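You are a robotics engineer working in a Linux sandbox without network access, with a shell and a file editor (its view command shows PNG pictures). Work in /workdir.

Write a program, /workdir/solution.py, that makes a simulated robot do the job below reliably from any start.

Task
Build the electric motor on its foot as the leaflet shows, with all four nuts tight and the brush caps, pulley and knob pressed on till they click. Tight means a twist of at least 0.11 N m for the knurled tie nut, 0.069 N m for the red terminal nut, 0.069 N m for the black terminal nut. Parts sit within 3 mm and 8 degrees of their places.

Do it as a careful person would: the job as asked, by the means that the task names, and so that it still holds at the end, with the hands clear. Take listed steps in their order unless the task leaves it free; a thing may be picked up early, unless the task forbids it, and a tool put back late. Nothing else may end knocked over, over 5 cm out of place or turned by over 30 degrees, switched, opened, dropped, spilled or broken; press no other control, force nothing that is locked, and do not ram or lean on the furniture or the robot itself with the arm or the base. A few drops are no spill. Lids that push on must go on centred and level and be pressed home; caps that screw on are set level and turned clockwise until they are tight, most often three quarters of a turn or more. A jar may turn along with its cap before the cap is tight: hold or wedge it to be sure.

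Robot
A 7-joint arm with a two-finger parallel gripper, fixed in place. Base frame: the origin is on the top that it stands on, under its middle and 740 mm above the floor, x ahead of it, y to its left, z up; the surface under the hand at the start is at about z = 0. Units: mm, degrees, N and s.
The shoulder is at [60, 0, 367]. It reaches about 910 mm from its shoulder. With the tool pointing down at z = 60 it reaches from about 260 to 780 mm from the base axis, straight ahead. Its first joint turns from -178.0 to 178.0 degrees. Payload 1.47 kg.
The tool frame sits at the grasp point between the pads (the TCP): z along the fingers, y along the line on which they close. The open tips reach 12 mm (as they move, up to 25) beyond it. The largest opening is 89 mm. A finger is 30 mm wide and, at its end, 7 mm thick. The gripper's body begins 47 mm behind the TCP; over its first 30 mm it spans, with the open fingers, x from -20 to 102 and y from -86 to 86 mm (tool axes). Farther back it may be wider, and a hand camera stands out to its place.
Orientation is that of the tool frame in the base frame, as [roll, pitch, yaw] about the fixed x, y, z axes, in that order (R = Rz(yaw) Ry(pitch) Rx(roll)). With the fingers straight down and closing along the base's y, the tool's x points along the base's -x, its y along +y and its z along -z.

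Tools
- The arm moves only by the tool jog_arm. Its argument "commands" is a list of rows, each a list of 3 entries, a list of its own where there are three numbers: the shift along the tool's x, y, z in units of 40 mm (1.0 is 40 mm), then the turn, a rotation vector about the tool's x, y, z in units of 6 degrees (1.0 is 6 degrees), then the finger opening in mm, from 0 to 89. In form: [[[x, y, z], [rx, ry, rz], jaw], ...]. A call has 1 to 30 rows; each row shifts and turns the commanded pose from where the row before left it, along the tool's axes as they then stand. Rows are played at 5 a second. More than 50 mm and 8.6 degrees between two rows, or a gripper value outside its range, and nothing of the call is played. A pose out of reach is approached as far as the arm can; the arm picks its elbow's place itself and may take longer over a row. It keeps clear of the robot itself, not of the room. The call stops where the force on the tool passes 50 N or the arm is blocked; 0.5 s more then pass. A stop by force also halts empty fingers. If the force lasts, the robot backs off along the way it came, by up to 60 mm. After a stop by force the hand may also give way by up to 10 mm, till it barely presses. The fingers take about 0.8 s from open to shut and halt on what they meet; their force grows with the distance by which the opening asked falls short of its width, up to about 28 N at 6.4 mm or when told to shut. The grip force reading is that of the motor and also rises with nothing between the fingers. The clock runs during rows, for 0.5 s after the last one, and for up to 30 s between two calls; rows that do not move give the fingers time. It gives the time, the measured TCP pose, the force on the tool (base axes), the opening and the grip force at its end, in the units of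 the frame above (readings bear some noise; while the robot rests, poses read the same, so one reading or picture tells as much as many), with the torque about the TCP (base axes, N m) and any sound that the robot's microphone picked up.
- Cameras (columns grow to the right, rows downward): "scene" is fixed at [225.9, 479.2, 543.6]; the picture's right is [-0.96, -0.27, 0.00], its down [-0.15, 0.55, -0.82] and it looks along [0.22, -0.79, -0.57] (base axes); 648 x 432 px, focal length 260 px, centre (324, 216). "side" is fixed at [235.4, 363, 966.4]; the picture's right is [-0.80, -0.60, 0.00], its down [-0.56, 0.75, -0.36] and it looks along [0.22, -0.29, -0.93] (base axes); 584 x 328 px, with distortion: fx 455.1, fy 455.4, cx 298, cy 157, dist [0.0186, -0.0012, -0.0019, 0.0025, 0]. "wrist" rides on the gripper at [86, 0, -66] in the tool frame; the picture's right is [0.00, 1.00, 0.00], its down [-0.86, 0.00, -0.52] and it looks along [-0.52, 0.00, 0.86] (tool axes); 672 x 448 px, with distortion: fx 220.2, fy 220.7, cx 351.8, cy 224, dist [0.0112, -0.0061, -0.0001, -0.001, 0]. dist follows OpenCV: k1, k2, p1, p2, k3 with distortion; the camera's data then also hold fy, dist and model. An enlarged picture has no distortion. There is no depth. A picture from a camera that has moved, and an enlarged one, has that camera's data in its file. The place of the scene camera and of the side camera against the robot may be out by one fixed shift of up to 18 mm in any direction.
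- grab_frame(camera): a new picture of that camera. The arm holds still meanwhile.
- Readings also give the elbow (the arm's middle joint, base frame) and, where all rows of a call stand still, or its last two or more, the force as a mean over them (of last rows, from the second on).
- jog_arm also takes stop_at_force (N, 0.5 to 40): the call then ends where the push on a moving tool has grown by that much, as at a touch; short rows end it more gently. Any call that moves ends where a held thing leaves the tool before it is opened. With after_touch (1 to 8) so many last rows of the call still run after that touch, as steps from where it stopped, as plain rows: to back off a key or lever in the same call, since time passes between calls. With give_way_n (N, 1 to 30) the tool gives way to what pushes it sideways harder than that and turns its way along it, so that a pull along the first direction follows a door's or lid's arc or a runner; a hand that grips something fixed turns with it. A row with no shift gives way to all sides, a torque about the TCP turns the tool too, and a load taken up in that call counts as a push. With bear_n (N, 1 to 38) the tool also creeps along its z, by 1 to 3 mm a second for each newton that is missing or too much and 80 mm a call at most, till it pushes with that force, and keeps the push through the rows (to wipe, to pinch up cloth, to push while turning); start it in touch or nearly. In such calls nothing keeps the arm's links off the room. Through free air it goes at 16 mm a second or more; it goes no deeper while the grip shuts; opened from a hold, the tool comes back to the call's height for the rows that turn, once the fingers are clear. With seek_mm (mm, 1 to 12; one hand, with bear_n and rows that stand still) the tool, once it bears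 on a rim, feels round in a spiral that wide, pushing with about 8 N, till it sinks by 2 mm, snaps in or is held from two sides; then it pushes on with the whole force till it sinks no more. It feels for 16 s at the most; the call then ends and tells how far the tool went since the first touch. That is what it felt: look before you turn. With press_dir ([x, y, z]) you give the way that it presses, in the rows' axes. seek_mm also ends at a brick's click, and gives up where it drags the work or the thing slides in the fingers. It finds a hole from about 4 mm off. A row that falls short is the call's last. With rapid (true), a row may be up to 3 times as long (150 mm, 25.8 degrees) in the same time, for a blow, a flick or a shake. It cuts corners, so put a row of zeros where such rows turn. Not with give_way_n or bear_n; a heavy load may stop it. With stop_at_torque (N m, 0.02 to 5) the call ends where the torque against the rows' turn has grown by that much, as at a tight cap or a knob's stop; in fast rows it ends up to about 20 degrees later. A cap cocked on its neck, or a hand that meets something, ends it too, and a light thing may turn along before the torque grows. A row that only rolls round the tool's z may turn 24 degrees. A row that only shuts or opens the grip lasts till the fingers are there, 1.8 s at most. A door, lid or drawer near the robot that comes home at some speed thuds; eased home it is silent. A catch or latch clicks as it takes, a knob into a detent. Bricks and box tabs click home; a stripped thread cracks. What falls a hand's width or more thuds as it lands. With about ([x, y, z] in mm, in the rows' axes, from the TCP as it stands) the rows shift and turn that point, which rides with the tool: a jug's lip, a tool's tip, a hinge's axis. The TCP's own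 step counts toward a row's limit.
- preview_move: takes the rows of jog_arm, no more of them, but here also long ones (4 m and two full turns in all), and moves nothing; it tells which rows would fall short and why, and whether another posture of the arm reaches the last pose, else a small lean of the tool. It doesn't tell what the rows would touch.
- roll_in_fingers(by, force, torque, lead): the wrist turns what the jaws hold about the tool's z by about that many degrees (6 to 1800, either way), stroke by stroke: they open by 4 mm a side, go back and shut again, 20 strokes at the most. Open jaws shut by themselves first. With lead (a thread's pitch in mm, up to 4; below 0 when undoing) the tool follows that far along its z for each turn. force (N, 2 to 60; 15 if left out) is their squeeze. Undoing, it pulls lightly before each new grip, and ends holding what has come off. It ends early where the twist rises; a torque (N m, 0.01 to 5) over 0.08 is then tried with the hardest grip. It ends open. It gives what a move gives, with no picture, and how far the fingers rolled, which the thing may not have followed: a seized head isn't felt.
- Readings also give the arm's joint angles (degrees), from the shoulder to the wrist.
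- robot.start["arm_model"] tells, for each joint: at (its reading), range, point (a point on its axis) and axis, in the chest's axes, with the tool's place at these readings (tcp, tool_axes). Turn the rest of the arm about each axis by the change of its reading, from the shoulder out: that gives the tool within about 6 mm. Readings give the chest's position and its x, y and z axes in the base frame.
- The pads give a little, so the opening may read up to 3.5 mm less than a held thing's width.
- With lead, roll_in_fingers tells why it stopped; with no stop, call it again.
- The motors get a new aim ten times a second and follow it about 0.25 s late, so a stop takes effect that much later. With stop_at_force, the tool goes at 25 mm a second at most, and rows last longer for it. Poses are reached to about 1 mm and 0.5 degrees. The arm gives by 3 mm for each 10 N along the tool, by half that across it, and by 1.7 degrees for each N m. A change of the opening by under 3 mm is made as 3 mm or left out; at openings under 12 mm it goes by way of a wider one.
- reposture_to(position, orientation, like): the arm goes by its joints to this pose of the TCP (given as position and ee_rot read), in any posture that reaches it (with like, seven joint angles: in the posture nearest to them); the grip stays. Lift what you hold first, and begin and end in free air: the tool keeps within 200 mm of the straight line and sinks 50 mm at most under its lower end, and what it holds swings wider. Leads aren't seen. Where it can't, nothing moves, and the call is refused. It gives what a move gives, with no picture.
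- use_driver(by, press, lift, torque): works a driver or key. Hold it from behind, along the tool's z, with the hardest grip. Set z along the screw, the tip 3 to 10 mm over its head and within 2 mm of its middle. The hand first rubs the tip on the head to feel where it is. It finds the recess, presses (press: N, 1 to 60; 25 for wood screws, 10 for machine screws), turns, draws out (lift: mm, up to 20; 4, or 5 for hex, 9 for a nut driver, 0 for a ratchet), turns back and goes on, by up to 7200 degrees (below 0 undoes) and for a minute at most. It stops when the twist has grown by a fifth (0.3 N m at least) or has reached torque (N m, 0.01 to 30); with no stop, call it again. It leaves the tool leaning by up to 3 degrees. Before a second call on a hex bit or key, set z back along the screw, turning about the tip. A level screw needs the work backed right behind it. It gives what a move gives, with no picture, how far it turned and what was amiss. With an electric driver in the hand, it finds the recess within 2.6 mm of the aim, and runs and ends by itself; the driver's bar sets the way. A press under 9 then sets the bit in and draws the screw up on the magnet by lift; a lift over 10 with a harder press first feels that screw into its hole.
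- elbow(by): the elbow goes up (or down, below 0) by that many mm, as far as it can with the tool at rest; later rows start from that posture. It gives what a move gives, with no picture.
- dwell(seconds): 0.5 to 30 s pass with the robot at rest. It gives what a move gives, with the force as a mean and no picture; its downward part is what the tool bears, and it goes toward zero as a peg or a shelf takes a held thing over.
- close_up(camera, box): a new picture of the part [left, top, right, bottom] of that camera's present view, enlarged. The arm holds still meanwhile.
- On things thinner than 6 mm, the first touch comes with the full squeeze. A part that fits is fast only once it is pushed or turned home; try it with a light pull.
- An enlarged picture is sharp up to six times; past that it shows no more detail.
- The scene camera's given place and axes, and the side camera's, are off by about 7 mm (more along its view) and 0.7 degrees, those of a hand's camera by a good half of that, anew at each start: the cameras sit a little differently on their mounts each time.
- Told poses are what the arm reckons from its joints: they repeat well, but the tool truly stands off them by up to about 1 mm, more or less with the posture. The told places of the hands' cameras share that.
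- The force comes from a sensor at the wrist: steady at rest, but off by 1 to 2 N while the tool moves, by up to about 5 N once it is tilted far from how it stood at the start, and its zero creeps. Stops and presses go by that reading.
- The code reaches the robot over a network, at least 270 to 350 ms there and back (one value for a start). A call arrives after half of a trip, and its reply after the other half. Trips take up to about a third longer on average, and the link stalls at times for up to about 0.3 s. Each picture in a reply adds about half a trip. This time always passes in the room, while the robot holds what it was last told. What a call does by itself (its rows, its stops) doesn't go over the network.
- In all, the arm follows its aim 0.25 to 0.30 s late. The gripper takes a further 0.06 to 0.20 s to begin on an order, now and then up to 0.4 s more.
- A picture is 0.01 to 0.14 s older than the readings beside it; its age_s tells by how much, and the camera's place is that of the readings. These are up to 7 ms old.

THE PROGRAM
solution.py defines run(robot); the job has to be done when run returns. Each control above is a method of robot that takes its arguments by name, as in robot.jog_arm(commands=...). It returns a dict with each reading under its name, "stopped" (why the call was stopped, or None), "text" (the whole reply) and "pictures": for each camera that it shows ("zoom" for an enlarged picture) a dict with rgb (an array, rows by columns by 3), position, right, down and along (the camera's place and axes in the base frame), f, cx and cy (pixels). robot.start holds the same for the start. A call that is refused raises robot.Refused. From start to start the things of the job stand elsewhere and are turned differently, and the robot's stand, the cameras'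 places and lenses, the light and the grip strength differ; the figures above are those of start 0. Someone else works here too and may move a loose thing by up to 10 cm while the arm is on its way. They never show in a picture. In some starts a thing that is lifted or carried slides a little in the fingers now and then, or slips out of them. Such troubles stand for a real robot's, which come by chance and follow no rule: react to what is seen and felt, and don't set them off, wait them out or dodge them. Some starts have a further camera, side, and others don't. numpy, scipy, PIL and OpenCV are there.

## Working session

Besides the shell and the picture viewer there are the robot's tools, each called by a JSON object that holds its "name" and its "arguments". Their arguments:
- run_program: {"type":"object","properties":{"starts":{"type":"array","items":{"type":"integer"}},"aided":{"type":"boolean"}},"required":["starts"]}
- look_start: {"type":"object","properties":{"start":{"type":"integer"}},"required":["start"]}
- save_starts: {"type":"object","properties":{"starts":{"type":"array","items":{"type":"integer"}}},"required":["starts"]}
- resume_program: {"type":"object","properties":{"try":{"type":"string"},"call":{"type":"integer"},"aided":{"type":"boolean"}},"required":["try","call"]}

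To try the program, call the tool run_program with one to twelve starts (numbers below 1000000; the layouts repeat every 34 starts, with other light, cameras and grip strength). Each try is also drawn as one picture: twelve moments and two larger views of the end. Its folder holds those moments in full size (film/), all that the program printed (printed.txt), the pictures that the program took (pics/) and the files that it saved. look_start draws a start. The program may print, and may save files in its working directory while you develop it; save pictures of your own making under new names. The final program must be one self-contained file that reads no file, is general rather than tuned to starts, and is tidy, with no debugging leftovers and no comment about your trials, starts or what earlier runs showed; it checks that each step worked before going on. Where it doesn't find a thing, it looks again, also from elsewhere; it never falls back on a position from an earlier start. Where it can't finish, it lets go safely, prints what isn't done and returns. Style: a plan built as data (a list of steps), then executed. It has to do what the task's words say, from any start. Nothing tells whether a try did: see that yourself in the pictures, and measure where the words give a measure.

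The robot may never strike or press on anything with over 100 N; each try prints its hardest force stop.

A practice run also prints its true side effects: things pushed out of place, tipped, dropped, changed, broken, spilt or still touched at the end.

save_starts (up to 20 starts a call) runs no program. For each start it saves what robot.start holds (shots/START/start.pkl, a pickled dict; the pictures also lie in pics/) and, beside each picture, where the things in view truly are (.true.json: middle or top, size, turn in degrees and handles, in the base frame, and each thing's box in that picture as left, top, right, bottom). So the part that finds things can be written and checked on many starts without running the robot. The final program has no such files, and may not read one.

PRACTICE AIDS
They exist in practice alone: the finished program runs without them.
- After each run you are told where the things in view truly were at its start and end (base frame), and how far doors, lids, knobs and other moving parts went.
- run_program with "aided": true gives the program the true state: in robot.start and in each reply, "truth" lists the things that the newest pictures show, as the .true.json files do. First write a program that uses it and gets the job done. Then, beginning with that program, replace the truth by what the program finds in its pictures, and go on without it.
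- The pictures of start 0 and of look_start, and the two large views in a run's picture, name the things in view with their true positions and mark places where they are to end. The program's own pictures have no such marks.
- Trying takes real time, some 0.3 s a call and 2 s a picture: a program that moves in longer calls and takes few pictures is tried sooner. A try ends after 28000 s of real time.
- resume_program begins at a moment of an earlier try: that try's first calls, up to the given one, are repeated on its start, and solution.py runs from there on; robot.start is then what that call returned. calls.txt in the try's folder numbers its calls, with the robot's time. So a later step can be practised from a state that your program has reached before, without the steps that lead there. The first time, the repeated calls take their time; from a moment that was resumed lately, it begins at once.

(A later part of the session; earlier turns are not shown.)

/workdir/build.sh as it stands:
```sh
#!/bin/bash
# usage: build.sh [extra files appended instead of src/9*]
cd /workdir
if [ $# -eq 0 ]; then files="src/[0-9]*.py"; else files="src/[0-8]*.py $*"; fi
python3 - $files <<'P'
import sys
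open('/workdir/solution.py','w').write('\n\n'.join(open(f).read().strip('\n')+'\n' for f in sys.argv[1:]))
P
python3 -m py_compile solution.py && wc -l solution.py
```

{"name": "run_program", "arguments": {"starts": [258,219,227,228,229,230]}}

```text
start 258: the program ran to its end; ended at 4036 s after 1973 calls; force stops 0; side effects: none; picture: runs/068_start258/film.png
truly, at the start (base frame, mm): steel spacer middle [3.0, 475.0, 6.0], turned 75.0 degrees; brass spacer middle [200.0, 167.0, 8.0], turned -76.0 degrees; steel spacer middle [314.0, 223.0, 6.0], turned -33.0 degrees; brass spacer middle [454.0, 171.0, 8.0], turned 57.0 degrees; field core middle [224.0, 307.0, 9.0], turned -160.0 degrees; field coil middle [60.0, 253.0, 22.0], turned -100.0 degrees; motor armature middle [340.0, 419.0, 18.0], turned -2.0 degrees; brush plate middle [544.0, 228.0, 15.0], turned 37.0 degrees; copper switch wheel middle [314.0, 423.0, 6.0], turned 86.0 degrees; knurled tie nut middle [429.0, 76.0, 5.0], turned 160.0 degrees; knurled tie nut middle [538.0, 50.0, 5.0], turned -166.0 degrees; brush cap middle [650.0, 377.0, 8.0], turned 35.0 degrees; brush cap middle [651.0, 435.0, 8.0], turned -26.0 degrees; teal motor pulley middle [323.0, 160.0, 7.0], turned -171.0 degrees; cream switch knob middle [245.0, 163.0, 7.0], turned 34.0 degrees; red terminal nut middle [416.0, 161.0, 6.0], turned -94.0 degrees
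truly, at the end (base frame, mm): steel spacer middle [443.0, 297.0, 20.0], turned 91.0 degrees; brass spacer middle [200.0, 167.0, 8.0], turned -76.0 degrees; steel spacer middle [359.0, 297.0, 20.0], turned -172.0 degrees; brass spacer middle [454.0, 171.0, 8.0], turned 57.0 degrees; field core middle [270.0, 324.0, 11.0], turned 99.0 degrees; field coil middle [60.0, 253.0, 22.0], turned -100.0 degrees; motor armature middle [340.0, 419.0, 18.0], turned -2.0 degrees; brush plate middle [544.0, 228.0, 15.0], turned 37.0 degrees; carbon brush middle [157.0, 408.0, 16.0], turned -10.0 degrees; carbon brush middle [194.0, 402.0, 16.0], turned -10.0 degrees; copper switch wheel middle [314.0, 423.0, 6.0], turned 86.0 degrees; knurled tie nut middle [429.0, 76.0, 5.0], turned 160.0 degrees; knurled tie nut middle [538.0, 50.0, 5.0], turned -166.0 degrees; brush cap middle [650.0, 377.0, 8.0], turned 35.0 degrees; brush cap middle [651.0, 435.0, 8.0], turned -26.0 degrees; teal motor pulley middle [323.0, 160.0, 7.0], turned -171.0 degrees
The steel spacer: the arm was held up on its way.
The steel spacer: a move ended early (the held thing left the tool).
The steel spacer: the arm was held up on its way.
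The steel spacer: the fingers did not close on it.
The steel spacer: it cannot be turned up.
The steel spacer: it cannot be turned up.
The steel spacer: it cannot be turned up.
The field core: the arm was held up on its way.
The field core: the fingers met something.
The field core: the fingers met something.
The field core: the fingers met something.
The field core: the fingers met something.
The field core: the fingers met something.
Stopped, as the field core could not be fitted. Not done: field core, brass spacer, brass spacer, field coil, armature, brush plate, tie nut, tie nut, carbon brush, carbon brush, brush cap, brush cap, pulley, black nut, red nut, switch wheel, switch knob.

start 219: the program ran to its end; ended at 3713 s after 2000 calls; force stops 0; side effects: none; picture: runs/068_start219/film.png
truly, at the start (base frame, mm): steel spacer middle [519.0, 154.0, 6.0], turned -50.0 degrees; brass spacer middle [390.0, 115.0, 8.0], turned 84.0 degrees; steel spacer middle [88.0, 285.0, 6.0], turned -104.0 degrees; brass spacer middle [373.0, 150.0, 8.0], turned 149.0 degrees; field core middle [310.0, 316.0, 9.0], turned -76.0 degrees; field coil middle [227.0, 186.0, 22.0], turned 102.0 degrees; motor armature middle [333.0, 207.0, 43.0], turned -122.0 degrees; brush plate middle [658.0, 382.0, 15.0], turned -9.0 degrees; carbon brush middle [320.0, 418.0, 16.0], turned -4.0 degrees; carbon brush middle [358.0, 416.0, 16.0], turned -4.0 degrees; copper switch wheel middle [475.0, 411.0, 6.0], turned -38.0 degrees; knurled tie nut middle [409.0, 200.0, 5.0], turned -168.0 degrees; knurled tie nut middle [462.0, 193.0, 5.0], turned -117.0 degrees; brush cap middle [499.0, 98.0, 8.0], turned -31.0 degrees; brush cap middle [664.0, 306.0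, 8.0], turned -160.0 degrees; teal motor pulley middle [415.0, 404.0, 7.0], turned -151.0 degrees
truly, at the end (base frame, mm): steel spacer middle [458.0, 297.0, 20.0], turned -33.0 degrees; brass spacer middle [543.0, 297.0, 52.0], turned 70.0 degrees; steel spacer middle [542.0, 297.0, 20.0], turned 134.0 degrees; brass spacer middle [458.0, 297.0, 52.0], turned 145.0 degrees; field core middle [500.0, 310.0, 35.0], turned 0.0 degrees; field coil middle [500.0, 338.0, 36.0], turned -179.0 degrees; motor armature middle [500.0, 297.0, 59.0], turned -131.0 degrees; brush plate middle [501.0, 297.0, 66.0], turned 0.0 degrees; copper switch wheel middle [548.0, 245.0, 23.0], turned -109.0 degrees; knurled tie nut middle [542.0, 297.0, 73.0], turned 150.0 degrees; knurled tie nut middle [458.0, 297.0, 73.0], turned 155.0 degrees; brush cap middle [501.0, 284.0, 74.0], turned 40.0 degrees; brush cap middle [501.0, 310.0, 74.0], turned 44.0 degrees; teal motor pulley middle [500.0, 297.0, 99.0], turned -140.0 degrees; cream switch knob middle [548.0, 245.0, 36.0], turned 98.0 degrees; red terminal nut middle [442.0, 245.0, 30.0], turned 29.0 degrees
The steel spacer: the arm was held up on its way.
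The field core: the arm was held up on its way.
The field core: it is not to be seen.
The field core: it is not to be seen.
The field core: it is not to be seen.
The field core: it is not to be seen.
The brass spacer: the arm was held up on its way.
The brass spacer: the arm was held up on its way.
The field coil: it is not where it was.
The brush plate: a move ended early (stopped in row 4: the held thing left the tool).
The tie nut: the arm was held up on its way.
The brush cap: the arm was held up on its way.
The brush cap: it does not come up with the hand.
The brush cap: the hand has no room at its place.
The brush cap: the hand has no room at its place.
The brush cap: it does not click.
The black nut: the arm was held up on its way.
The switch knob: the arm was held up on its way.
The switch knob: a move ended early (stopped in row 4: the held thing left the tool).
The motor is built.

start 227: the program ran to its end; ended at 4123 s after 1936 calls; force stops 0; side effects: none; picture: runs/068_start227/film.png
truly, at the start (base frame, mm): steel spacer middle [519.0, 157.0, 6.0], turned -7.0 degrees; brass spacer middle [172.0, 110.0, 8.0], turned -147.0 degrees; steel spacer middle [294.0, 210.0, 6.0], turned -84.0 degrees; brass spacer middle [476.0, 352.0, 8.0], turned 28.0 degrees; field core middle [203.0, 244.0, 9.0], turned 133.0 degrees; field coil middle [296.0, 46.0, 22.0], turned 174.0 degrees; motor armature middle [65.0, 384.0, 43.0], turned 83.0 degrees; brush plate middle [559.0, 293.0, 15.0], turned -10.0 degrees; carbon brush middle [219.0, 373.0, 16.0], turned -24.0 degrees; carbon brush middle [253.0, 358.0, 16.0], turned -24.0 degrees; copper switch wheel middle [644.0, 19.0, 6.0], turned 76.0 degrees; knurled tie nut middle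 [656.0, 322.0, 5.0], turned 132.0 degrees; knurled tie nut middle [415.0, 142.0, 5.0], turned -84.0 degrees; brush cap middle [648.0, 416.0, 8.0], turned -93.0 degrees; brush cap middle [531.0, 370.0, 8.0], turned -14.0 degrees; teal motor pulley middle [671.0, 171.0, 7.0], turned -143.0 degrees
truly, at the end (base frame, mm): steel spacer middle [442.0, 247.0, 20.0], turned 23.0 degrees; brass spacer middle [405.0, 238.0, 31.0], turned -13.0 degrees; steel spacer middle [358.0, 247.0, 20.0], turned -44.0 degrees; brass spacer middle [358.0, 247.0, 52.0], turned 28.0 degrees; field core middle [400.0, 260.0, 35.0], turned 0.0 degrees; field coil middle [296.0, 46.0, 22.0], turned 174.0 degrees; motor armature middle [65.0, 384.0, 43.0], turned 83.0 degrees; brush plate middle [559.0, 293.0, 15.0], turned -10.0 degrees; carbon brush middle [219.0, 373.0, 16.0], turned -24.0 degrees; carbon brush middle [253.0, 358.0, 16.0], turned -24.0 degrees; copper switch wheel middle [644.0, 19.0, 6.0], turned 76.0 degrees; knurled tie nut middle [656.0, 322.0, 5.0], turned 132.0 degrees; knurled tie nut middle [415.0, 142.0, 5.0], turned -84.0 degrees; brush cap middle [648.0, 416.0, 8.0], turned -93.0 degrees; brush cap middle [531.0, 370.0, 8.0], turned -14.0 degrees; teal motor pulley middle [671.0, 171.0, 7.0], turned -143.0 degrees
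The brass spacer: the arm was held up on its way.
The brass spacer: it is not to be seen.
The brass spacer: it is not to be seen.
The brass spacer: there is no room to take it.
The brass spacer: it is not to be seen.
The brass spacer: it is not to be seen.
Stopped, as the brass spacer could not be fitted. Not done: brass spacer, field coil, armature, brush plate, tie nut, tie nut, carbon brush, carbon brush, brush cap, brush cap, pulley, black nut, red nut, switch wheel, switch knob.

start 228: the program ran to its end; ended at 982 s after 498 calls; force stops 0; side effects: none; picture: runs/068_start228/film.png
truly, at the start (base frame, mm): steel spacer middle [229.0, 88.0, 6.0], turned 26.0 degrees; brass spacer middle [215.0, 468.0, 8.0], turned 0.0 degrees; steel spacer middle [318.0, 406.0, 6.0], turned 167.0 degrees; brass spacer middle [411.0, 468.0, 8.0], turned -73.0 degrees; field core middle [233.0, 335.0, 9.0], turned -1.0 degrees; field coil middle [259.0, 197.0, 22.0], turned -118.0 degrees; motor armature middle [378.0, 196.0, 43.0], turned 14.0 degrees; brush plate middle [678.0, 257.0, 15.0], turned 13.0 degrees; carbon brush middle [238.0, 414.0, 16.0], turned 5.0 degrees; carbon brush middle [276.0, 418.0, 16.0], turned 5.0 degrees; copper switch wheel middle [574.0, 119.0, 6.0], turned -22.0 degrees; knurled tie nut middle [434.0, 213.0, 5.0], turned -120.0 degrees; knurled tie nut middle [630.0, 415.0, 5.0], turned -156.0 degrees; brush cap middle [478.0, 462.0, 8.0], turned -97.0 degrees; brush cap middle [469.0, 409.0, 8.0], turned 95.0 degrees; teal motor pulley middle [337.0, 257.0, 7.0], turned -12.0 degrees
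truly, at the end (base frame, mm): steel spacer middle [492.0, 297.0, 20.0], turned 19.0 degrees; brass spacer middle [492.0, 297.0, 52.0], turned -78.0 degrees; steel spacer middle [408.0, 297.0, 20.0], turned -137.0 degrees; brass spacer middle [408.0, 297.0, 52.0], turned 17.0 degrees; field core middle [450.0, 310.0, 35.0], turned 0.0 degrees; field coil middle [450.0, 338.0, 36.0], turned 0.0 degrees; motor armature middle [137.0, -46.0, 18.0], turned -137.0 degrees; brush plate middle [678.0, 257.0, 15.0], turned 13.0 degrees; copper switch wheel middle [574.0, 119.0, 6.0], turned -22.0 degrees; knurled tie nut middle [434.0, 213.0, 5.0], turned -120.0 degrees; knurled tie nut middle [630.0, 415.0, 5.0], turned -156.0 degrees; brush cap middle [478.0, 462.0, 8.0], turned -97.0 degrees; brush cap middle [469.0, 409.0, 8.0], turned 95.0 degrees; teal motor pulley middle [337.0, 257.0, 7.0], turned -12.0 degrees; cream switch knob middle [118.0, 397.0, 7.0], turned 151.0 degrees; red terminal nut middle [509.0, 376.0, 6.0], turned 46.0 degrees
The steel spacer: it is not where it was.
The steel spacer: the arm was held up on its way.
The armature: the arm was held up on its way.
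The armature: there is no room to take it.
The armature: there is no room to take it.
The armature: there is no room to take it.
The armature: there is no room to take it.
The armature: there is no room to take it.
Stopped, as the armature could not be fitted. Not done: armature, brush plate, tie nut, tie nut, carbon brush, carbon brush, brush cap, brush cap, pulley, black nut, red nut, switch wheel, switch knob.

start 229: the program ran to its end; ended at 2771 s after 1574 calls; force stops 0; side effects: none; picture: runs/068_start229/film.png
truly, at the start (base frame, mm): steel spacer middle [525.0, 251.0, 6.0], turned 6.0 degrees; brass spacer middle [837.0, 172.0, 8.0], turned 124.0 degrees; steel spacer middle [376.0, 244.0, 6.0], turned 17.0 degrees; brass spacer middle [487.0, 399.0, 8.0], turned -84.0 degrees; field core middle [615.0, 99.0, 9.0], turned 125.0 degrees; field coil middle [586.0, 413.0, 22.0], turned -80.0 degrees; motor armature middle [449.0, 240.0, 43.0], turned 78.0 degrees; brush plate middle [518.0, 11.0, 15.0], turned -145.0 degrees; carbon brush middle [727.0, 204.0, 16.0], turned -110.0 degrees; carbon brush middle [715.0, 168.0, 16.0], turned -110.0 degrees; copper switch wheel middle [353.0, -98.0, 6.0], turned -124.0 degrees; knurled tie nut middle [494.0, 302.0, 5.0], turned 110.0 degrees; knurled tie nut middle [447.0, 355.0, 5.0], turned 159.0 degrees; brush cap middle [316.0, 246.0, 8.0], turned -125.0 degrees; brush cap middle [283.0, 215.0, 8.0], turned 111.0 degrees; teal motor pulley middle [389.0, 198.0, 7.0], turned 54.0 degrees
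truly, at the end (base frame, mm): steel spacer middle [523.0, 173.0, 20.0], turned -14.0 degrees; brass spacer middle [922.0, 189.0, 8.0], turned 128.0 degrees; steel spacer middle [463.0, 114.0, 20.0], turned 17.0 degrees; brass spacer middle [523.0, 173.0, 52.0], turned -103.0 degrees; field core middle [502.0, 134.0, 35.0], turned -135.0 degrees; field coil middle [586.0, 413.0, 22.0], turned -80.0 degrees; motor armature middle [449.0, 240.0, 43.0], turned 78.0 degrees; brush plate middle [518.0, 11.0, 15.0], turned -145.0 degrees; carbon brush middle [727.0, 204.0, 16.0], turned -110.0 degrees; carbon brush middle [715.0, 168.0, 16.0], turned -110.0 degrees; copper switch wheel middle [353.0, -98.0, 6.0], turned -124.0 degrees; knurled tie nut middle [494.0, 302.0, 5.0], turned 110.0 degrees; knurled tie nut middle [447.0, 355.0, 5.0], turned 159.0 degrees; brush cap middle [316.0, 246.0, 8.0], turned -125.0 degrees; brush cap middle [283.0, 215.0, 8.0], turned 111.0 degrees; teal motor pulley middle [389.0, 198.0, 7.0], turned 54.0 degrees
The field core: the arm was held up on its way.
The brass spacer: the fingers did not close on it.
The brass spacer: it is not to be seen.
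The brass spacer: it is not to be seen.
The brass spacer: it is not to be seen.
The brass spacer: it is not to be seen.
The brass spacer: it is not to be seen.
Stopped, as the brass spacer could not be fitted. Not done: brass spacer, field coil, armature, brush plate, tie nut, tie nut, carbon brush, carbon brush, brush cap, brush cap, pulley, black nut, red nut, switch wheel, switch knob.

start 230: the program ran to its end; ended at 5132 s after 2476 calls; force stops 0; side effects: em brush cap1 on the floor; picture: runs/068_start230/film.png
truly, at the start (base frame, mm): steel spacer middle [591.0, 181.0, 6.0], turned 0.0 degrees; brass spacer middle [679.0, 225.0, 8.0], turned -85.0 degrees; steel spacer middle [490.0, -66.0, 6.0], turned -164.0 degrees; brass spacer middle [533.0, 224.0, 8.0], turned -123.0 degrees; field core middle [392.0, 176.0, 9.0], turned 8.0 degrees; field coil middle [579.0, 281.0, 22.0], turned 49.0 degrees; motor armature middle [844.0, 227.0, 43.0], turned 66.0 degrees; brush plate middle [307.0, -44.0, 15.0], turned -147.0 degrees; copper switch wheel middle [403.0, -228.0, 6.0], turned -57.0 degrees; knurled tie nut middle [336.0, 54.0, 5.0], turned 2.0 degrees; knurled tie nut middle [389.0, -105.0, 5.0], turned -68.0 degrees; brush cap middle [353.0, -180.0, 8.0], turned -59.0 degrees; brush cap middle [457.0, 252.0, 8.0], turned -71.0 degrees; teal motor pulley middle [456.0, -40.0, 7.0], turned 28.0 degrees; cream switch knob middle [658.0, 443.0, 7.0], turned 149.0 degrees; red terminal nut middle [225.0, 8.0, 6.0], turned 101.0 degrees
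truly, at the end (base frame, mm): steel spacer middle [463.0, 43.0, 20.0], turned -9.0 degrees; brass spacer middle [464.0, 43.0, 52.0], turned -97.0 degrees; steel spacer middle [523.0, 102.0, 20.0], turned -62.0 degrees; brass spacer middle [523.0, 102.0, 52.0], turned -156.0 degrees; field core middle [502.0, 64.0, 35.0], turned -135.0 degrees; field coil middle [522.0, 44.0, 36.0], turned 45.0 degrees; motor armature middle [493.0, 73.0, 59.0], turned 66.0 degrees; brush plate middle [493.0, 73.0, 66.0], turned -135.0 degrees; carbon brush middle [502.0, 63.0, 68.0], turned -78.0 degrees; copper switch wheel middle [403.0, -228.0, 6.0], turned -57.0 degrees; knurled tie nut middle [523.0, 102.0, 73.0], turned 3.0 degrees; knurled tie nut middle [463.0, 43.0, 73.0], turned -48.0 degrees; brush cap middle [353.0, -180.0, 8.0], turned -59.0 degrees; brush cap middle [-68.0, 502.0, -733.0], turned 83.0 degrees; teal motor pulley middle [456.0, -40.0, 7.0], turned 28.0 degrees; cream switch knob middle [658.0, 443.0, 7.0], turned 149.0 degrees
The steel spacer: the arm was held up on its way.
The brass spacer: the arm was held up on its way.
The brass spacer: it is not where it was.
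The field coil: the arm was held up on its way.
The carbon brush: it does not sit at its place.
The brush cap: the arm was held up on its way.
The brush cap: it is not to be seen.
The brush cap: it is not to be seen.
The brush cap: the fingers did not close on it.
The brush cap: it is not to be seen.
The brush cap: the fingers did not close on it.
Stopped, as the brush cap could not be fitted. Not done: brush cap, brush cap, pulley, black nut, red nut, switch wheel, switch knob.
```

```bash
cd /workdir && ./build.sh && for d in runs/068_*; do echo "$d drops $(grep -c SAB $d/trace.txt) natural $(grep -c 'left the tool' $d/printed.txt) slides $(grep -c "bear_n': 4} " $d/trace.txt) narrow $(grep -c 'play 7' $d/trace.txt)"; done
```

```text
2253 solution.py
runs/068_start219 drops 8 natural 2 slides 3 narrow 0
runs/068_start227 drops 1 natural 0 slides 0 narrow 0
runs/068_start228 drops 2 natural 0 slides 0 narrow 0
runs/068_start229 drops 1 natural 0 slides 0 narrow 0
runs/068_start230 drops 4 natural 0 slides 0 narrow 0
runs/068_start258 drops 3 natural 1 slides 14 narrow 16
```

```bash
cd /workdir && wc -l solution.py && ./build.sh && md5sum solution.py && grep -c "SAB\|x_slip" solution.py; ls runs | tail -8
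```

```text
2253 solution.py
2253 solution.py
80bd4e93cff4d007c49f60928b4b8cee  solution.py
0
067_start224
067_start258
068_start219
068_start227
068_start228
068_start229
068_start230
068_start258
```

```bash
cd /workdir && grep -E "TROUBLE|EXAMINE|grip |STEP|stock|SAB|fit pick" runs/068_start229/trace.txt | cut -c1-220 | head -80; cat runs/068_start229/printed.txt | tail -20
```

```text
#94 t140 stock missing [] low []
#94 t140 STEP 0 steel spacer sounds 
#94 t140   grip steel spacer at [-98. -54.   0.] tilt 0 lean 0 world 0 twist 16 margin 12 touch 10.0 play 14
#98 t169   fit pick o001 sup 0.68 n 135 d [0.05 0.55 0.  ] [0. 0. 0.]
#103 t178   fit pick o002 sup 0.67 n 110 d [-0.11 -0.45  0.  ] [0. 0. 0.]
#115 t208 STEP 1 steel spacer sounds 
#115 t208   grip steel spacer at [  11. -154.    0.] tilt 0 lean 0 world 0 twist -23 margin 12 touch 10.0 play 14
#119 t215   fit pick o005 sup 0.64 n 134 d [0.48 0.03 0.  ] [0. 0. 0.]
#124 t224   fit pick o006 sup 0.69 n 108 d [-0.4  -0.47  0.  ] [0. 0. 0.]
#136 t255 STEP 2 field core sounds 
#136 t255   grip field core at [-68. 120.   0.] tilt 0 lean 0 world 0 twist -65 margin 6 touch 15.0 play 14
#140 t263   fit pick o009 sup 0.89 n 767 d [-0.22 -0.26  0.  ] [ 0.    0.   -0.09]
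#145 t272   fit pick o010 sup 0.9 n 662 d [ 0.34 -0.05  0.  ] [0.   0.   0.01]
#150 t281 SAB drop field core [-57.  98.  95.]
#150 t281 TROUBLE the arm was held up on its way in _carry2 insert set_part [-57.  97. 119.] 46.0 None
#168 t308 stock missing [] low []
#180 t333   EXAMINE field core True o013 views 3 clarity 0.78 at [-52.49 104.2    7.13] lean 7.75 was [-50.31 105.71   0.  ] 0.0 paint 0.6
#180 t333   grip field core at [-52. 104.   7.] tilt 8 lean 0 world 8 twist -50 margin 6 touch 15.0 play 14 PARK [175.  15.   0.] tilt 0 fall 0.0
#184 t343   fit pick o014 sup 0.92 n 762 d [ 0.26 -0.42  0.  ] [0.   0.   0.09]
#188 t350   fit pick o015 sup 0.89 n 661 d [-0.12  0.02  0.  ] [-0.   -0.   -0.01]
#210 t389   EXAMINE field core True o019 views 3 clarity 0.76 at [174.39  15.57   0.  ] lean 0.0 was [174.98  14.97   0.  ] 0.0 paint 0.77
#210 t389   grip field core at [174.  16.   0.] tilt 0 lean 0 world 0 twist -2 margin 12 touch 15.0 play 14
#214 t398   fit pick o020 sup 0.95 n 766 d [ 0.14 -0.26  0.  ] [-0.   -0.   -0.05]
#218 t405   fit pick o021 sup 0.95 n 662 d [-0.28  0.01  0.  ] [0.   0.   0.12]
#230 t435 STEP 3 brass spacer sounds 
#230 t435   grip brass spacer at [-176. -185.    0.] tilt 0 lean 0 world 0 twist 2 margin 12 touch 13.0 play 14
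#234 t443   fit pick o024 sup 0.71 n 139 d [-0.1  -0.13  0.  ] [0. 0. 0.]
#240 t453   fit pick o025 sup 0.64 n 121 d [ 0.33 -0.14  0.  ] [0. 0. 0.]
#252 t479 STEP 4 brass spacer sounds 
#252 t479   grip brass spacer at [-264.  223.    0.] tilt 0 lean 28 world 28 twist 2 margin 6 touch 10.5 play 14
#256 t487   fit pick o028 sup 0.88 n 124 d [-0.2  0.   0. ] [0. 0. 0.]
#260 t495 TROUBLE the fingers did not close on it in close_on pick set_part [-260.  220.   31.] 6.1 None
#278 t522 stock missing [] low [('brass spacer', [-172.0, 156.0, 15.0], 87)]
#290 t553   EXAMINE brass spacer False o031 views 3 clarity 0.0 at [-171.59  156.3    14.84] lean 86.53 was [-171.59  156.3    14.84] 86.53 paint 0.4
#306 t584 stock missing [] low [('brass spacer', [-95.0, 7.0, 11.0], 80)]
#318 t616   EXAMINE brass spacer False o034 views 3 clarity 0.27 at [-94.65   7.32  11.39] lean 79.85 was [-94.65   7.32  11.39] 79.85 paint 0.34
#398 t743 stock missing [] low [('brass spacer', [356.0, -99.0, 0.0], 0)]
#410 t770   EXAMINE brass spacer False o037 views 3 clarity 0.13 at [355.59 -99.33   0.  ] lean 0.0 was [355.59 -99.33   0.  ] 0.0 paint 0.39
#422 t796 stock missing [] low [('brass spacer', [265.0, 75.0, 28.0], 173)]
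#434 t824   EXAMINE brass spacer False o040 views 3 clarity 0.18 at [265.19  75.32  28.14] lean 172.75 was [265.19  75.32  28.14] 172.75 paint 0.2
#450 t852 stock missing [] low [('brass spacer', [365.0, -47.0, 0.0], 0)]
#462 t877   EXAMINE brass spacer False o043 views 3 clarity 0.16 at [365.47 -47.32   0.  ] lean 0.0 was [365.47 -47.32   0.  ] 0.0 paint 0.52
#538 t988 stock missing [] low [('brass spacer', [345.0, -78.0, 0.0], 0)]
#550 t1015   EXAMINE brass spacer False o046 views 3 clarity 0.16 at [345.16 -77.64   0.  ] lean 0.0 was [345.16 -77.64   0.  ] 0.0 paint 0.66
#566 t1047 stock missing ['brass spacer'] low []
#566 t1047 TROUBLE it is not to be seen in locate set_part carry_out [527. 150. 330.] 88.7 None
#648 t1168 stock missing [] low [('brass spacer', [356.0, -99.0, 0.0], 0)]
#660 t1195   EXAMINE brass spacer False o049 views 3 clarity 0.12 at [355.53 -99.25   0.  ] lean 0.0 was [355.53 -99.25   0.  ] 0.0 paint 0.45
#672 t1222 stock missing [] low [('brass spacer', [350.0, -68.0, 0.0], 0)]
#684 t1248   EXAMINE brass spacer False o052 views 3 clarity 0.15 at [350.02 -67.98   0.  ] lean 0.0 was [350.02 -67.98   0.  ] 0.0 paint 0.69
#760 t1360 stock missing [] low [('brass spacer', [345.0, -78.0, 0.0], 0)]
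#772 t1386   EXAMINE brass spacer False o055 views 3 clarity 0.17 at [345.48 -77.74   0.  ] lean 0.0 was [345.48 -77.74   0.  ] 0.0 paint 0.6
#788 t1417 stock missing ['brass spacer'] low []
#788 t1417 TROUBLE it is not to be seen in locate set_part carry_out [527. 150. 329.] 88.7 None
#870 t1539 stock missing [] low [('brass spacer', [355.0, -99.0, 0.0], 0)]
#882 t1566   EXAMINE brass spacer False o058 views 3 clarity 0.13 at [355.38 -99.25   0.  ] lean 0.0 was [355.38 -99.25   0.  ] 0.0 paint 0.44
#894 t1593 stock missing ['brass spacer'] low []
#970 t1703 stock missing [] low [('brass spacer', [345.0, -78.0, 0.0], 0)]
#982 t1729   EXAMINE brass spacer False o061 views 3 clarity 0.17 at [345.21 -77.63   0.  ] lean 0.0 was [345.21 -77.63   0.  ] 0.0 paint 0.7
#998 t1760 stock missing [] low [('brass spacer', [396.0, -47.0, 0.0], 0)]
#1010 t1785   EXAMINE brass spacer False o064 views 3 clarity 0.17 at [395.78 -46.89   0.  ] lean 0.0 was [395.78 -46.89   0.  ] 0.0 paint 0.72
#1026 t1815 stock missing ['brass spacer'] low []
#1026 t1815 TROUBLE it is not to be seen in locate set_part carry_out [579. 125. 330.] 88.7 None
#1108 t1931 stock missing [] low [('brass spacer', [356.0, -99.0, 0.0], 0)]
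#1120 t1958   EXAMINE brass spacer False o067 views 3 clarity 0.12 at [355.68 -98.95   0.  ] lean 0.0 was [355.68 -98.95   0.  ] 0.0 paint 0.39
#1132 t1985 stock missing ['brass spacer'] low []
#1208 t2098 stock missing [] low [('brass spacer', [345.0, -78.0, 0.0], 0)]
#1220 t2124   EXAMINE brass spacer False o070 views 3 clarity 0.17 at [345.25 -77.77   0.  ] lean 0.0 was [345.25 -77.77   0.  ] 0.0 paint 0.69
#1236 t2156 stock missing [] low [('brass spacer', [396.0, -47.0, 0.0], 0)]
#1248 t2181   EXAMINE brass spacer False o073 views 3 clarity 0.18 at [396.03 -47.08   0.  ] lean 0.0 was [396.03 -47.08   0.  ] 0.0 paint 0.67
#1264 t2209 stock missing ['brass spacer'] low []
#1264 t2209 TROUBLE it is not to be seen in locate set_part carry_out [579. 124. 330.] 88.7 None
#1346 t2327 stock missing [] low [('brass spacer', [355.0, -99.0, 0.0], 0)]
#1358 t2354   EXAMINE brass spacer False o076 views 3 clarity 0.13 at [355.15 -99.34   0.  ] lean 0.0 was [355.15 -99.34   0.  ] 0.0 paint 0.51
#1370 t2380 stock missing [] low [('brass spacer', [135.0, -82.0, 19.0], 95)]
#1382 t2407   EXAMINE brass spacer False o079 views 3 clarity 0.16 at [134.65 -81.81  18.72] lean 95.28 was [134.65 -81.81  18.72] 95.28 paint 0.04
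#1458 t2527 stock missing [] low [('brass spacer', [345.0, -78.0, 0.0], 0)]
#1470 t2554   EXAMINE brass spacer False o082 views 3 clarity 0.16 at [345.16 -77.52   0.  ] lean 0.0 was [345.16 -77.52   0.  ] 0.0 paint 0.73
#1486 t2587 stock missing [] low [('brass spacer', [362.0, -45.0, 0.0], 0)]
#1498 t2612   EXAMINE brass spacer False o085 views 3 clarity 0.17 at [362.38 -45.27   0.  ] lean 0.0 was [362.38 -45.27   0.  ] 0.0 paint 0.63
The field core: the arm was held up on its way.
The brass spacer: the fingers did not close on it.
The brass spacer: it is not to be seen.
The brass spacer: it is not to be seen.
The brass spacer: it is not to be seen.
The brass spacer: it is not to be seen.
The brass spacer: it is not to be seen.
Stopped, as the brass spacer could not be fitted. Not done: brass spacer, field coil, armature, brush plate, tie nut, tie nut, carbon brush, carbon brush, brush cap, brush cap, pulley, black nut, red nut, switch wheel, switch knob.
```

{"name": "run_program", "arguments": {"starts": [231,232,233,234,235,236]}}

```text
start 231: the program ran to its end; ended at 2368 s after 980 calls; force stops 0; side effects: none; picture: runs/069_start231/film.png
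truly, at the start (base frame, mm): steel spacer middle [287.0, -575.0, 6.0], turned -17.0 degrees; brass spacer middle [142.0, -236.0, 8.0], turned -98.0 degrees; steel spacer middle [421.0, -423.0, 6.0], turned -107.0 degrees; brass spacer middle [191.0, -425.0, 8.0], turned 158.0 degrees; field core middle [319.0, -250.0, 9.0], turned 74.0 degrees; field coil middle [77.0, -310.0, 22.0], turned 136.0 degrees; motor armature middle [203.0, -170.0, 43.0], turned 40.0 degrees; brush plate middle [373.0, -655.0, 15.0], turned -111.0 degrees; copper switch wheel middle [205.0, -698.0, 6.0], turned 156.0 degrees; knurled tie nut middle [259.0, -768.0, 5.0], turned 97.0 degrees; knurled tie nut middle [137.0, -428.0, 5.0], turned -173.0 degrees; brush cap middle [71.0, -493.0, 8.0], turned -15.0 degrees; brush cap middle [454.0, -714.0, 8.0], turned -154.0 degrees; teal motor pulley middle [392.0, -512.0, 7.0], turned 24.0 degrees; cream switch knob middle [94.0, -191.0, 7.0], turned -166.0 degrees; red terminal nut middle [199.0, -473.0, 6.0], turned 93.0 degrees
truly, at the end (base frame, mm): steel spacer middle [297.0, -408.0, 20.0], turned 13.0 degrees; steel spacer middle [297.0, -492.0, 20.0], turned -117.0 degrees; brass spacer middle [297.0, -408.0, 52.0], turned 118.0 degrees; field core middle [310.0, -449.0, 35.0], turned -90.0 degrees; field coil middle [338.0, -450.0, 36.0], turned -90.0 degrees; motor armature middle [297.0, -450.0, 59.0], turned 31.0 degrees; brush plate middle [297.0, -450.0, 65.0], turned 90.0 degrees; copper switch wheel middle [245.0, -498.0, 23.0], turned -134.0 degrees; knurled tie nut middle [297.0, -492.0, 68.0], turned 117.0 degrees; knurled tie nut middle [297.0, -408.0, 68.0], turned -171.0 degrees; brush cap middle [310.0, -450.0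, 74.0], turned 75.0 degrees; brush cap middle [284.0, -451.0, 75.0], turned -105.0 degrees; teal motor pulley middle [297.0, -450.0, 99.0], turned -15.0 degrees; cream switch knob middle [245.0, -498.0, 36.0], turned -139.0 degrees; red terminal nut middle [245.0, -392.0, 25.0], turned -143.0 degrees; black terminal nut middle [245.0, -436.0, 25.0], turned 96.0 degrees
The switch knob: it is not where it was.
The motor is built.

start 232: the program ran to its end; ended at 2435 s after 1019 calls; force stops 0; side effects: none; picture: runs/069_start232/film.png
truly, at the start (base frame, mm): steel spacer middle [429.0, 523.0, 6.0], turned -115.0 degrees; brass spacer middle [176.0, 274.0, 8.0], turned -16.0 degrees; steel spacer middle [258.0, 98.0, 6.0], turned -55.0 degrees; brass spacer middle [416.0, 702.0, 8.0], turned -97.0 degrees; field core middle [93.0, 606.0, 9.0], turned -23.0 degrees; field coil middle [142.0, 432.0, 22.0], turned -174.0 degrees; motor armature middle [233.0, 495.0, 43.0], turned -44.0 degrees; brush plate middle [338.0, 135.0, 15.0], turned -98.0 degrees; carbon brush middle [328.0, 514.0, 16.0], turned -60.0 degrees; carbon brush middle [347.0, 481.0, 16.0], turned -60.0 degrees; copper switch wheel middle [195.0, 121.0, 6.0], turned 178.0 degrees; knurled tie nut middle [214.0, 167.0, 5.0], turned -116.0 degrees; knurled tie nut middle [374.0, 31.0, 5.0], turned -161.0 degrees; brush cap middle [404.0, 353.0, 8.0], turned 64.0 degrees; brush cap middle [400.0, 238.0, 8.0], turned 166.0 degrees; teal motor pulley middle [408.0, 305.0, 7.0], turned -93.0 degrees
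truly, at the end (base frame, mm): steel spacer middle [297.0, 259.0, 20.0], turned -109.0 degrees; brass spacer middle [297.0, 342.0, 52.0], turned 48.0 degrees; steel spacer middle [297.0, 342.0, 20.0], turned -35.0 degrees; brass spacer middle [296.0, 258.0, 52.0], turned -106.0 degrees; field core middle [310.0, 300.0, 35.0], turned -90.0 degrees; field coil middle [338.0, 301.0, 36.0], turned 90.0 degrees; motor armature middle [297.0, 300.0, 59.0], turned -64.0 degrees; brush plate middle [297.0, 300.0, 65.0], turned -90.0 degrees; copper switch wheel middle [245.0, 252.0, 23.0], turned -163.0 degrees; knurled tie nut middle [297.0, 342.0, 68.0], turned -128.0 degrees; knurled tie nut middle [297.0, 258.0, 68.0], turned -140.0 degrees; brush cap middle [310.0, 300.0, 74.0], turned 14.0 degrees; brush cap middle [284.0, 300.0, 74.0], turned 146.0 degrees; teal motor pulley middle [297.0, 300.0, 99.0], turned -84.0 degrees; cream switch knob middle [245.0, 252.0, 36.0], turned 2.0 degrees; red terminal nut middle [245.0, 358.0, 25.0], turned 178.0 degrees
The brass spacer: it is not where it was.
The motor is built.

start 233: the program ran to its end; ended at 2282 s after 927 calls; force stops 0; side effects: none; picture: runs/069_start233/film.png
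truly, at the start (base frame, mm): steel spacer middle [642.0, -219.0, 6.0], turned -20.0 degrees; brass spacer middle [337.0, -154.0, 8.0], turned -16.0 degrees; steel spacer middle [611.0, -28.0, 6.0], turned -36.0 degrees; brass spacer middle [300.0, -192.0, 8.0], turned 144.0 degrees; field core middle [477.0, -67.0, 9.0], turned -48.0 degrees; field coil middle [633.0, -156.0, 22.0], turned 6.0 degrees; motor armature middle [758.0, -439.0, 43.0], turned -108.0 degrees; brush plate middle [217.0, -261.0, 15.0], turned 179.0 degrees; carbon brush middle [648.0, -342.0, 16.0], turned -158.0 degrees; carbon brush middle [613.0, -357.0, 16.0], turned -158.0 degrees; copper switch wheel middle [345.0, -308.0, 6.0], turned -83.0 degrees; knurled tie nut middle [179.0, -378.0, 5.0], turned 148.0 degrees; knurled tie nut middle [435.0, -354.0, 5.0], turned -135.0 degrees; brush cap middle [243.0, -205.0, 8.0], turned -95.0 degrees; brush cap middle [132.0, -163.0, 8.0], turned 83.0 degrees; teal motor pulley middle [549.0, -212.0, 7.0], turned 86.0 degrees
truly, at the end (base frame, mm): steel spacer middle [492.0, -247.0, 20.0], turned -30.0 degrees; brass spacer middle [492.0, -247.0, 52.0], turned 4.0 degrees; steel spacer middle [408.0, -247.0, 20.0], turned -76.0 degrees; brass spacer middle [408.0, -247.0, 52.0], turned 145.0 degrees; field core middle [450.0, -260.0, 35.0], turned 180.0 degrees; field coil middle [450.0, -288.0, 36.0], turned 0.0 degrees; motor armature middle [450.0, -247.0, 59.0], turned -98.0 degrees; brush plate middle [450.0, -247.0, 65.0], turned -180.0 degrees; copper switch wheel middle [402.0, -195.0, 23.0], turned -113.0 degrees; knurled tie nut middle [408.0, -247.0, 68.0], turned -148.0 degrees; knurled tie nut middle [492.0, -247.0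, 68.0], turned -115.0 degrees; brush cap middle [450.0, -260.0, 74.0], turned -125.0 degrees; brush cap middle [450.0, -234.0, 74.0], turned 59.0 degrees; teal motor pulley middle [450.0, -247.0, 99.0], turned 36.0 degrees; cream switch knob middle [402.0, -195.0, 36.0], turned 112.0 degrees; red terminal nut middle [508.0, -195.0, 25.0], turned 8.0 degrees
The motor is built.

start 234: the program ran to its end; ended at 2319 s after 939 calls; force stops 0; side effects: none; picture: runs/069_start234/film.png
truly, at the start (base frame, mm): steel spacer middle [190.0, 440.0, 6.0], turned 80.0 degrees; brass spacer middle [531.0, 81.0, 8.0], turned 69.0 degrees; steel spacer middle [266.0, 213.0, 6.0], turned 129.0 degrees; brass spacer middle [613.0, 226.0, 8.0], turned -48.0 degrees; field core middle [302.0, 318.0, 9.0], turned -4.0 degrees; field coil middle [382.0, 59.0, 22.0], turned -1.0 degrees; motor armature middle [391.0, 437.0, 43.0], turned 1.0 degrees; brush plate middle [713.0, 300.0, 15.0], turned -31.0 degrees; carbon brush middle [284.0, 409.0, 16.0], turned 16.0 degrees; carbon brush middle [321.0, 420.0, 16.0], turned 16.0 degrees; copper switch wheel middle [519.0, 377.0, 6.0], turned 6.0 degrees; knurled tie nut middle [691.0, 441.0, 5.0], turned 171.0 degrees; knurled tie nut middle [484.0, 196.0, 5.0], turned 54.0 degrees; brush cap middle [571.0, 164.0, 8.0], turned -154.0 degrees; brush cap middle [788.0, 393.0, 8.0], turned 150.0 degrees; teal motor pulley middle [557.0, 435.0, 7.0], turned 49.0 degrees
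truly, at the end (base frame, mm): steel spacer middle [542.0, 297.0, 20.0], turned 40.0 degrees; brass spacer middle [542.0, 296.0, 52.0], turned 88.0 degrees; steel spacer middle [458.0, 297.0, 20.0], turned 119.0 degrees; brass spacer middle [458.0, 297.0, 52.0], turned -28.0 degrees; field core middle [500.0, 310.0, 35.0], turned 0.0 degrees; field coil middle [500.0, 338.0, 36.0], turned 0.0 degrees; motor armature middle [500.0, 297.0, 59.0], turned -19.0 degrees; brush plate middle [500.0, 297.0, 65.0], turned 0.0 degrees; copper switch wheel middle [548.0, 245.0, 23.0], turned -70.0 degrees; knurled tie nut middle [542.0, 297.0, 68.0], turned 153.0 degrees; knurled tie nut middle [458.0, 297.0, 68.0], turned -24.0 degrees; brush cap middle [500.0, 310.0, 74.0], turned -97.0 degrees; brush cap middle [500.0, 284.0, 75.0], turned -159.0 degrees; teal motor pulley middle [500.0, 297.0, 99.0], turned 39.0 degrees; cream switch knob middle [548.0, 245.0, 36.0], turned -16.0 degrees; red terminal nut middle [442.0, 245.0, 25.0], turned 112.0 degrees
The switch wheel: it is not where it was.
The motor is built.

start 235: the program ran to its end; ended at 2448 s after 951 calls; force stops 0; side effects: none; picture: runs/069_start235/film.png
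truly, at the start (base frame, mm): steel spacer middle [421.0, 130.0, 6.0], turned -97.0 degrees; brass spacer middle [332.0, 122.0, 8.0], turned 73.0 degrees; steel spacer middle [369.0, 34.0, 6.0], turned 90.0 degrees; brass spacer middle [649.0, 354.0, 8.0], turned -168.0 degrees; field core middle [632.0, 169.0, 9.0], turned -137.0 degrees; field coil middle [759.0, 355.0, 22.0], turned -21.0 degrees; motor armature middle [449.0, 301.0, 43.0], turned -13.0 degrees; brush plate middle [336.0, -82.0, 15.0], turned -134.0 degrees; copper switch wheel middle [196.0, -37.0, 6.0], turned -154.0 degrees; knurled tie nut middle [479.0, 232.0, 5.0], turned -56.0 degrees; knurled tie nut middle [533.0, 231.0, 5.0], turned -43.0 degrees; brush cap middle [424.0, -50.0, 8.0], turned -2.0 degrees; brush cap middle [288.0, 73.0, 8.0], turned 108.0 degrees; teal motor pulley middle [529.0, -77.0, 7.0], turned -113.0 degrees; cream switch knob middle [539.0, 313.0, 7.0], turned 122.0 degrees; red terminal nut middle [242.0, 84.0, 6.0], turned 114.0 degrees
truly, at the end (base frame, mm): steel spacer middle [523.0, 102.0, 20.0], turned -46.0 degrees; brass spacer middle [522.0, 102.0, 52.0], turned 63.0 degrees; steel spacer middle [463.0, 44.0, 20.0], turned 80.0 degrees; brass spacer middle [463.0, 44.0, 52.0], turned 162.0 degrees; field core middle [502.0, 63.0, 35.0], turned -135.0 degrees; field coil middle [522.0, 44.0, 36.0], turned -135.0 degrees; motor armature middle [493.0, 73.0, 59.0], turned -44.0 degrees; brush plate middle [493.0, 73.0, 65.0], turned -135.0 degrees; copper switch wheel middle [422.0, 76.0, 23.0], turned -144.0 degrees; knurled tie nut middle [523.0, 103.0, 68.0], turned -85.0 degrees; knurled tie nut middle [463.0, 43.0, 68.0], turned -83.0 degrees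; brush cap middle [502.0, 64.0, 74.0], turned -41.0 degrees; brush cap middle [484.0, 83.0, 74.0], turned 48.0 degrees; teal motor pulley middle [493.0, 73.0, 99.0], turned -82.0 degrees; cream switch knob middle [422.0, 76.0, 36.0], turned 102.0 degrees; red terminal nut middle [497.0, 151.0, 25.0], turned 109.0 degrees
The pulley: the fingers did not close on it.
The motor is built.

start 236: the program ran to its end; ended at 2309 s after 923 calls; force stops 0; side effects: none; picture: runs/069_start236/film.png
truly, at the start (base frame, mm): steel spacer middle [168.0, -397.0, 6.0], turned 5.0 degrees; brass spacer middle [281.0, -207.0, 8.0], turned 132.0 degrees; steel spacer middle [106.0, -398.0, 6.0], turned 18.0 degrees; brass spacer middle [333.0, -424.0, 8.0], turned -157.0 degrees; field core middle [72.0, -296.0, 9.0], turned -5.0 degrees; field coil middle [319.0, -339.0, 22.0], turned -105.0 degrees; motor armature middle [345.0, -70.0, 43.0], turned -61.0 degrees; brush plate middle [266.0, -666.0, 15.0], turned -52.0 degrees; copper switch wheel middle [367.0, -485.0, 6.0], turned -23.0 degrees; knurled tie nut middle [174.0, -546.0, 5.0], turned -44.0 degrees; knurled tie nut middle [254.0, -279.0, 5.0], turned 76.0 degrees; brush cap middle [159.0, -690.0, 8.0], turned 114.0 degrees; brush cap middle [43.0, -695.0, 8.0], turned -132.0 degrees; teal motor pulley middle [85.0, -569.0, 7.0], turned 17.0 degrees; cream switch knob middle [206.0, -88.0, 7.0], turned 80.0 degrees; red terminal nut middle [105.0, -627.0, 6.0], turned -174.0 degrees
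truly, at the end (base frame, mm): steel spacer middle [247.0, -408.0, 20.0], turned -65.0 degrees; brass spacer middle [247.0, -492.0, 52.0], turned 102.0 degrees; steel spacer middle [247.0, -492.0, 20.0], turned 28.0 degrees; brass spacer middle [247.0, -408.0, 52.0], turned 134.0 degrees; field core middle [260.0, -450.0, 35.0], turned -90.0 degrees; field coil middle [288.0, -450.0, 36.0], turned -90.0 degrees; motor armature middle [247.0, -450.0, 59.0], turned -120.0 degrees; brush plate middle [247.0, -450.0, 65.0], turned -90.0 degrees; copper switch wheel middle [195.0, -498.0, 23.0], turned -83.0 degrees; knurled tie nut middle [247.0, -408.0, 68.0], turned -20.0 degrees; knurled tie nut middle [247.0, -492.0, 68.0], turned 47.0 degrees; brush cap middle [260.0, -450.0, 74.0], turned -176.0 degrees; brush cap middle [234.0, -450.0, 74.0], turned -42.0 degrees; teal motor pulley middle [247.0, -450.0, 99.0], turned 36.0 degrees; cream switch knob middle [195.0, -498.0, 36.0], turned 40.0 degrees; red terminal nut middle [195.0, -392.0, 25.0], turned -151.0 degrees
The motor is built.
```

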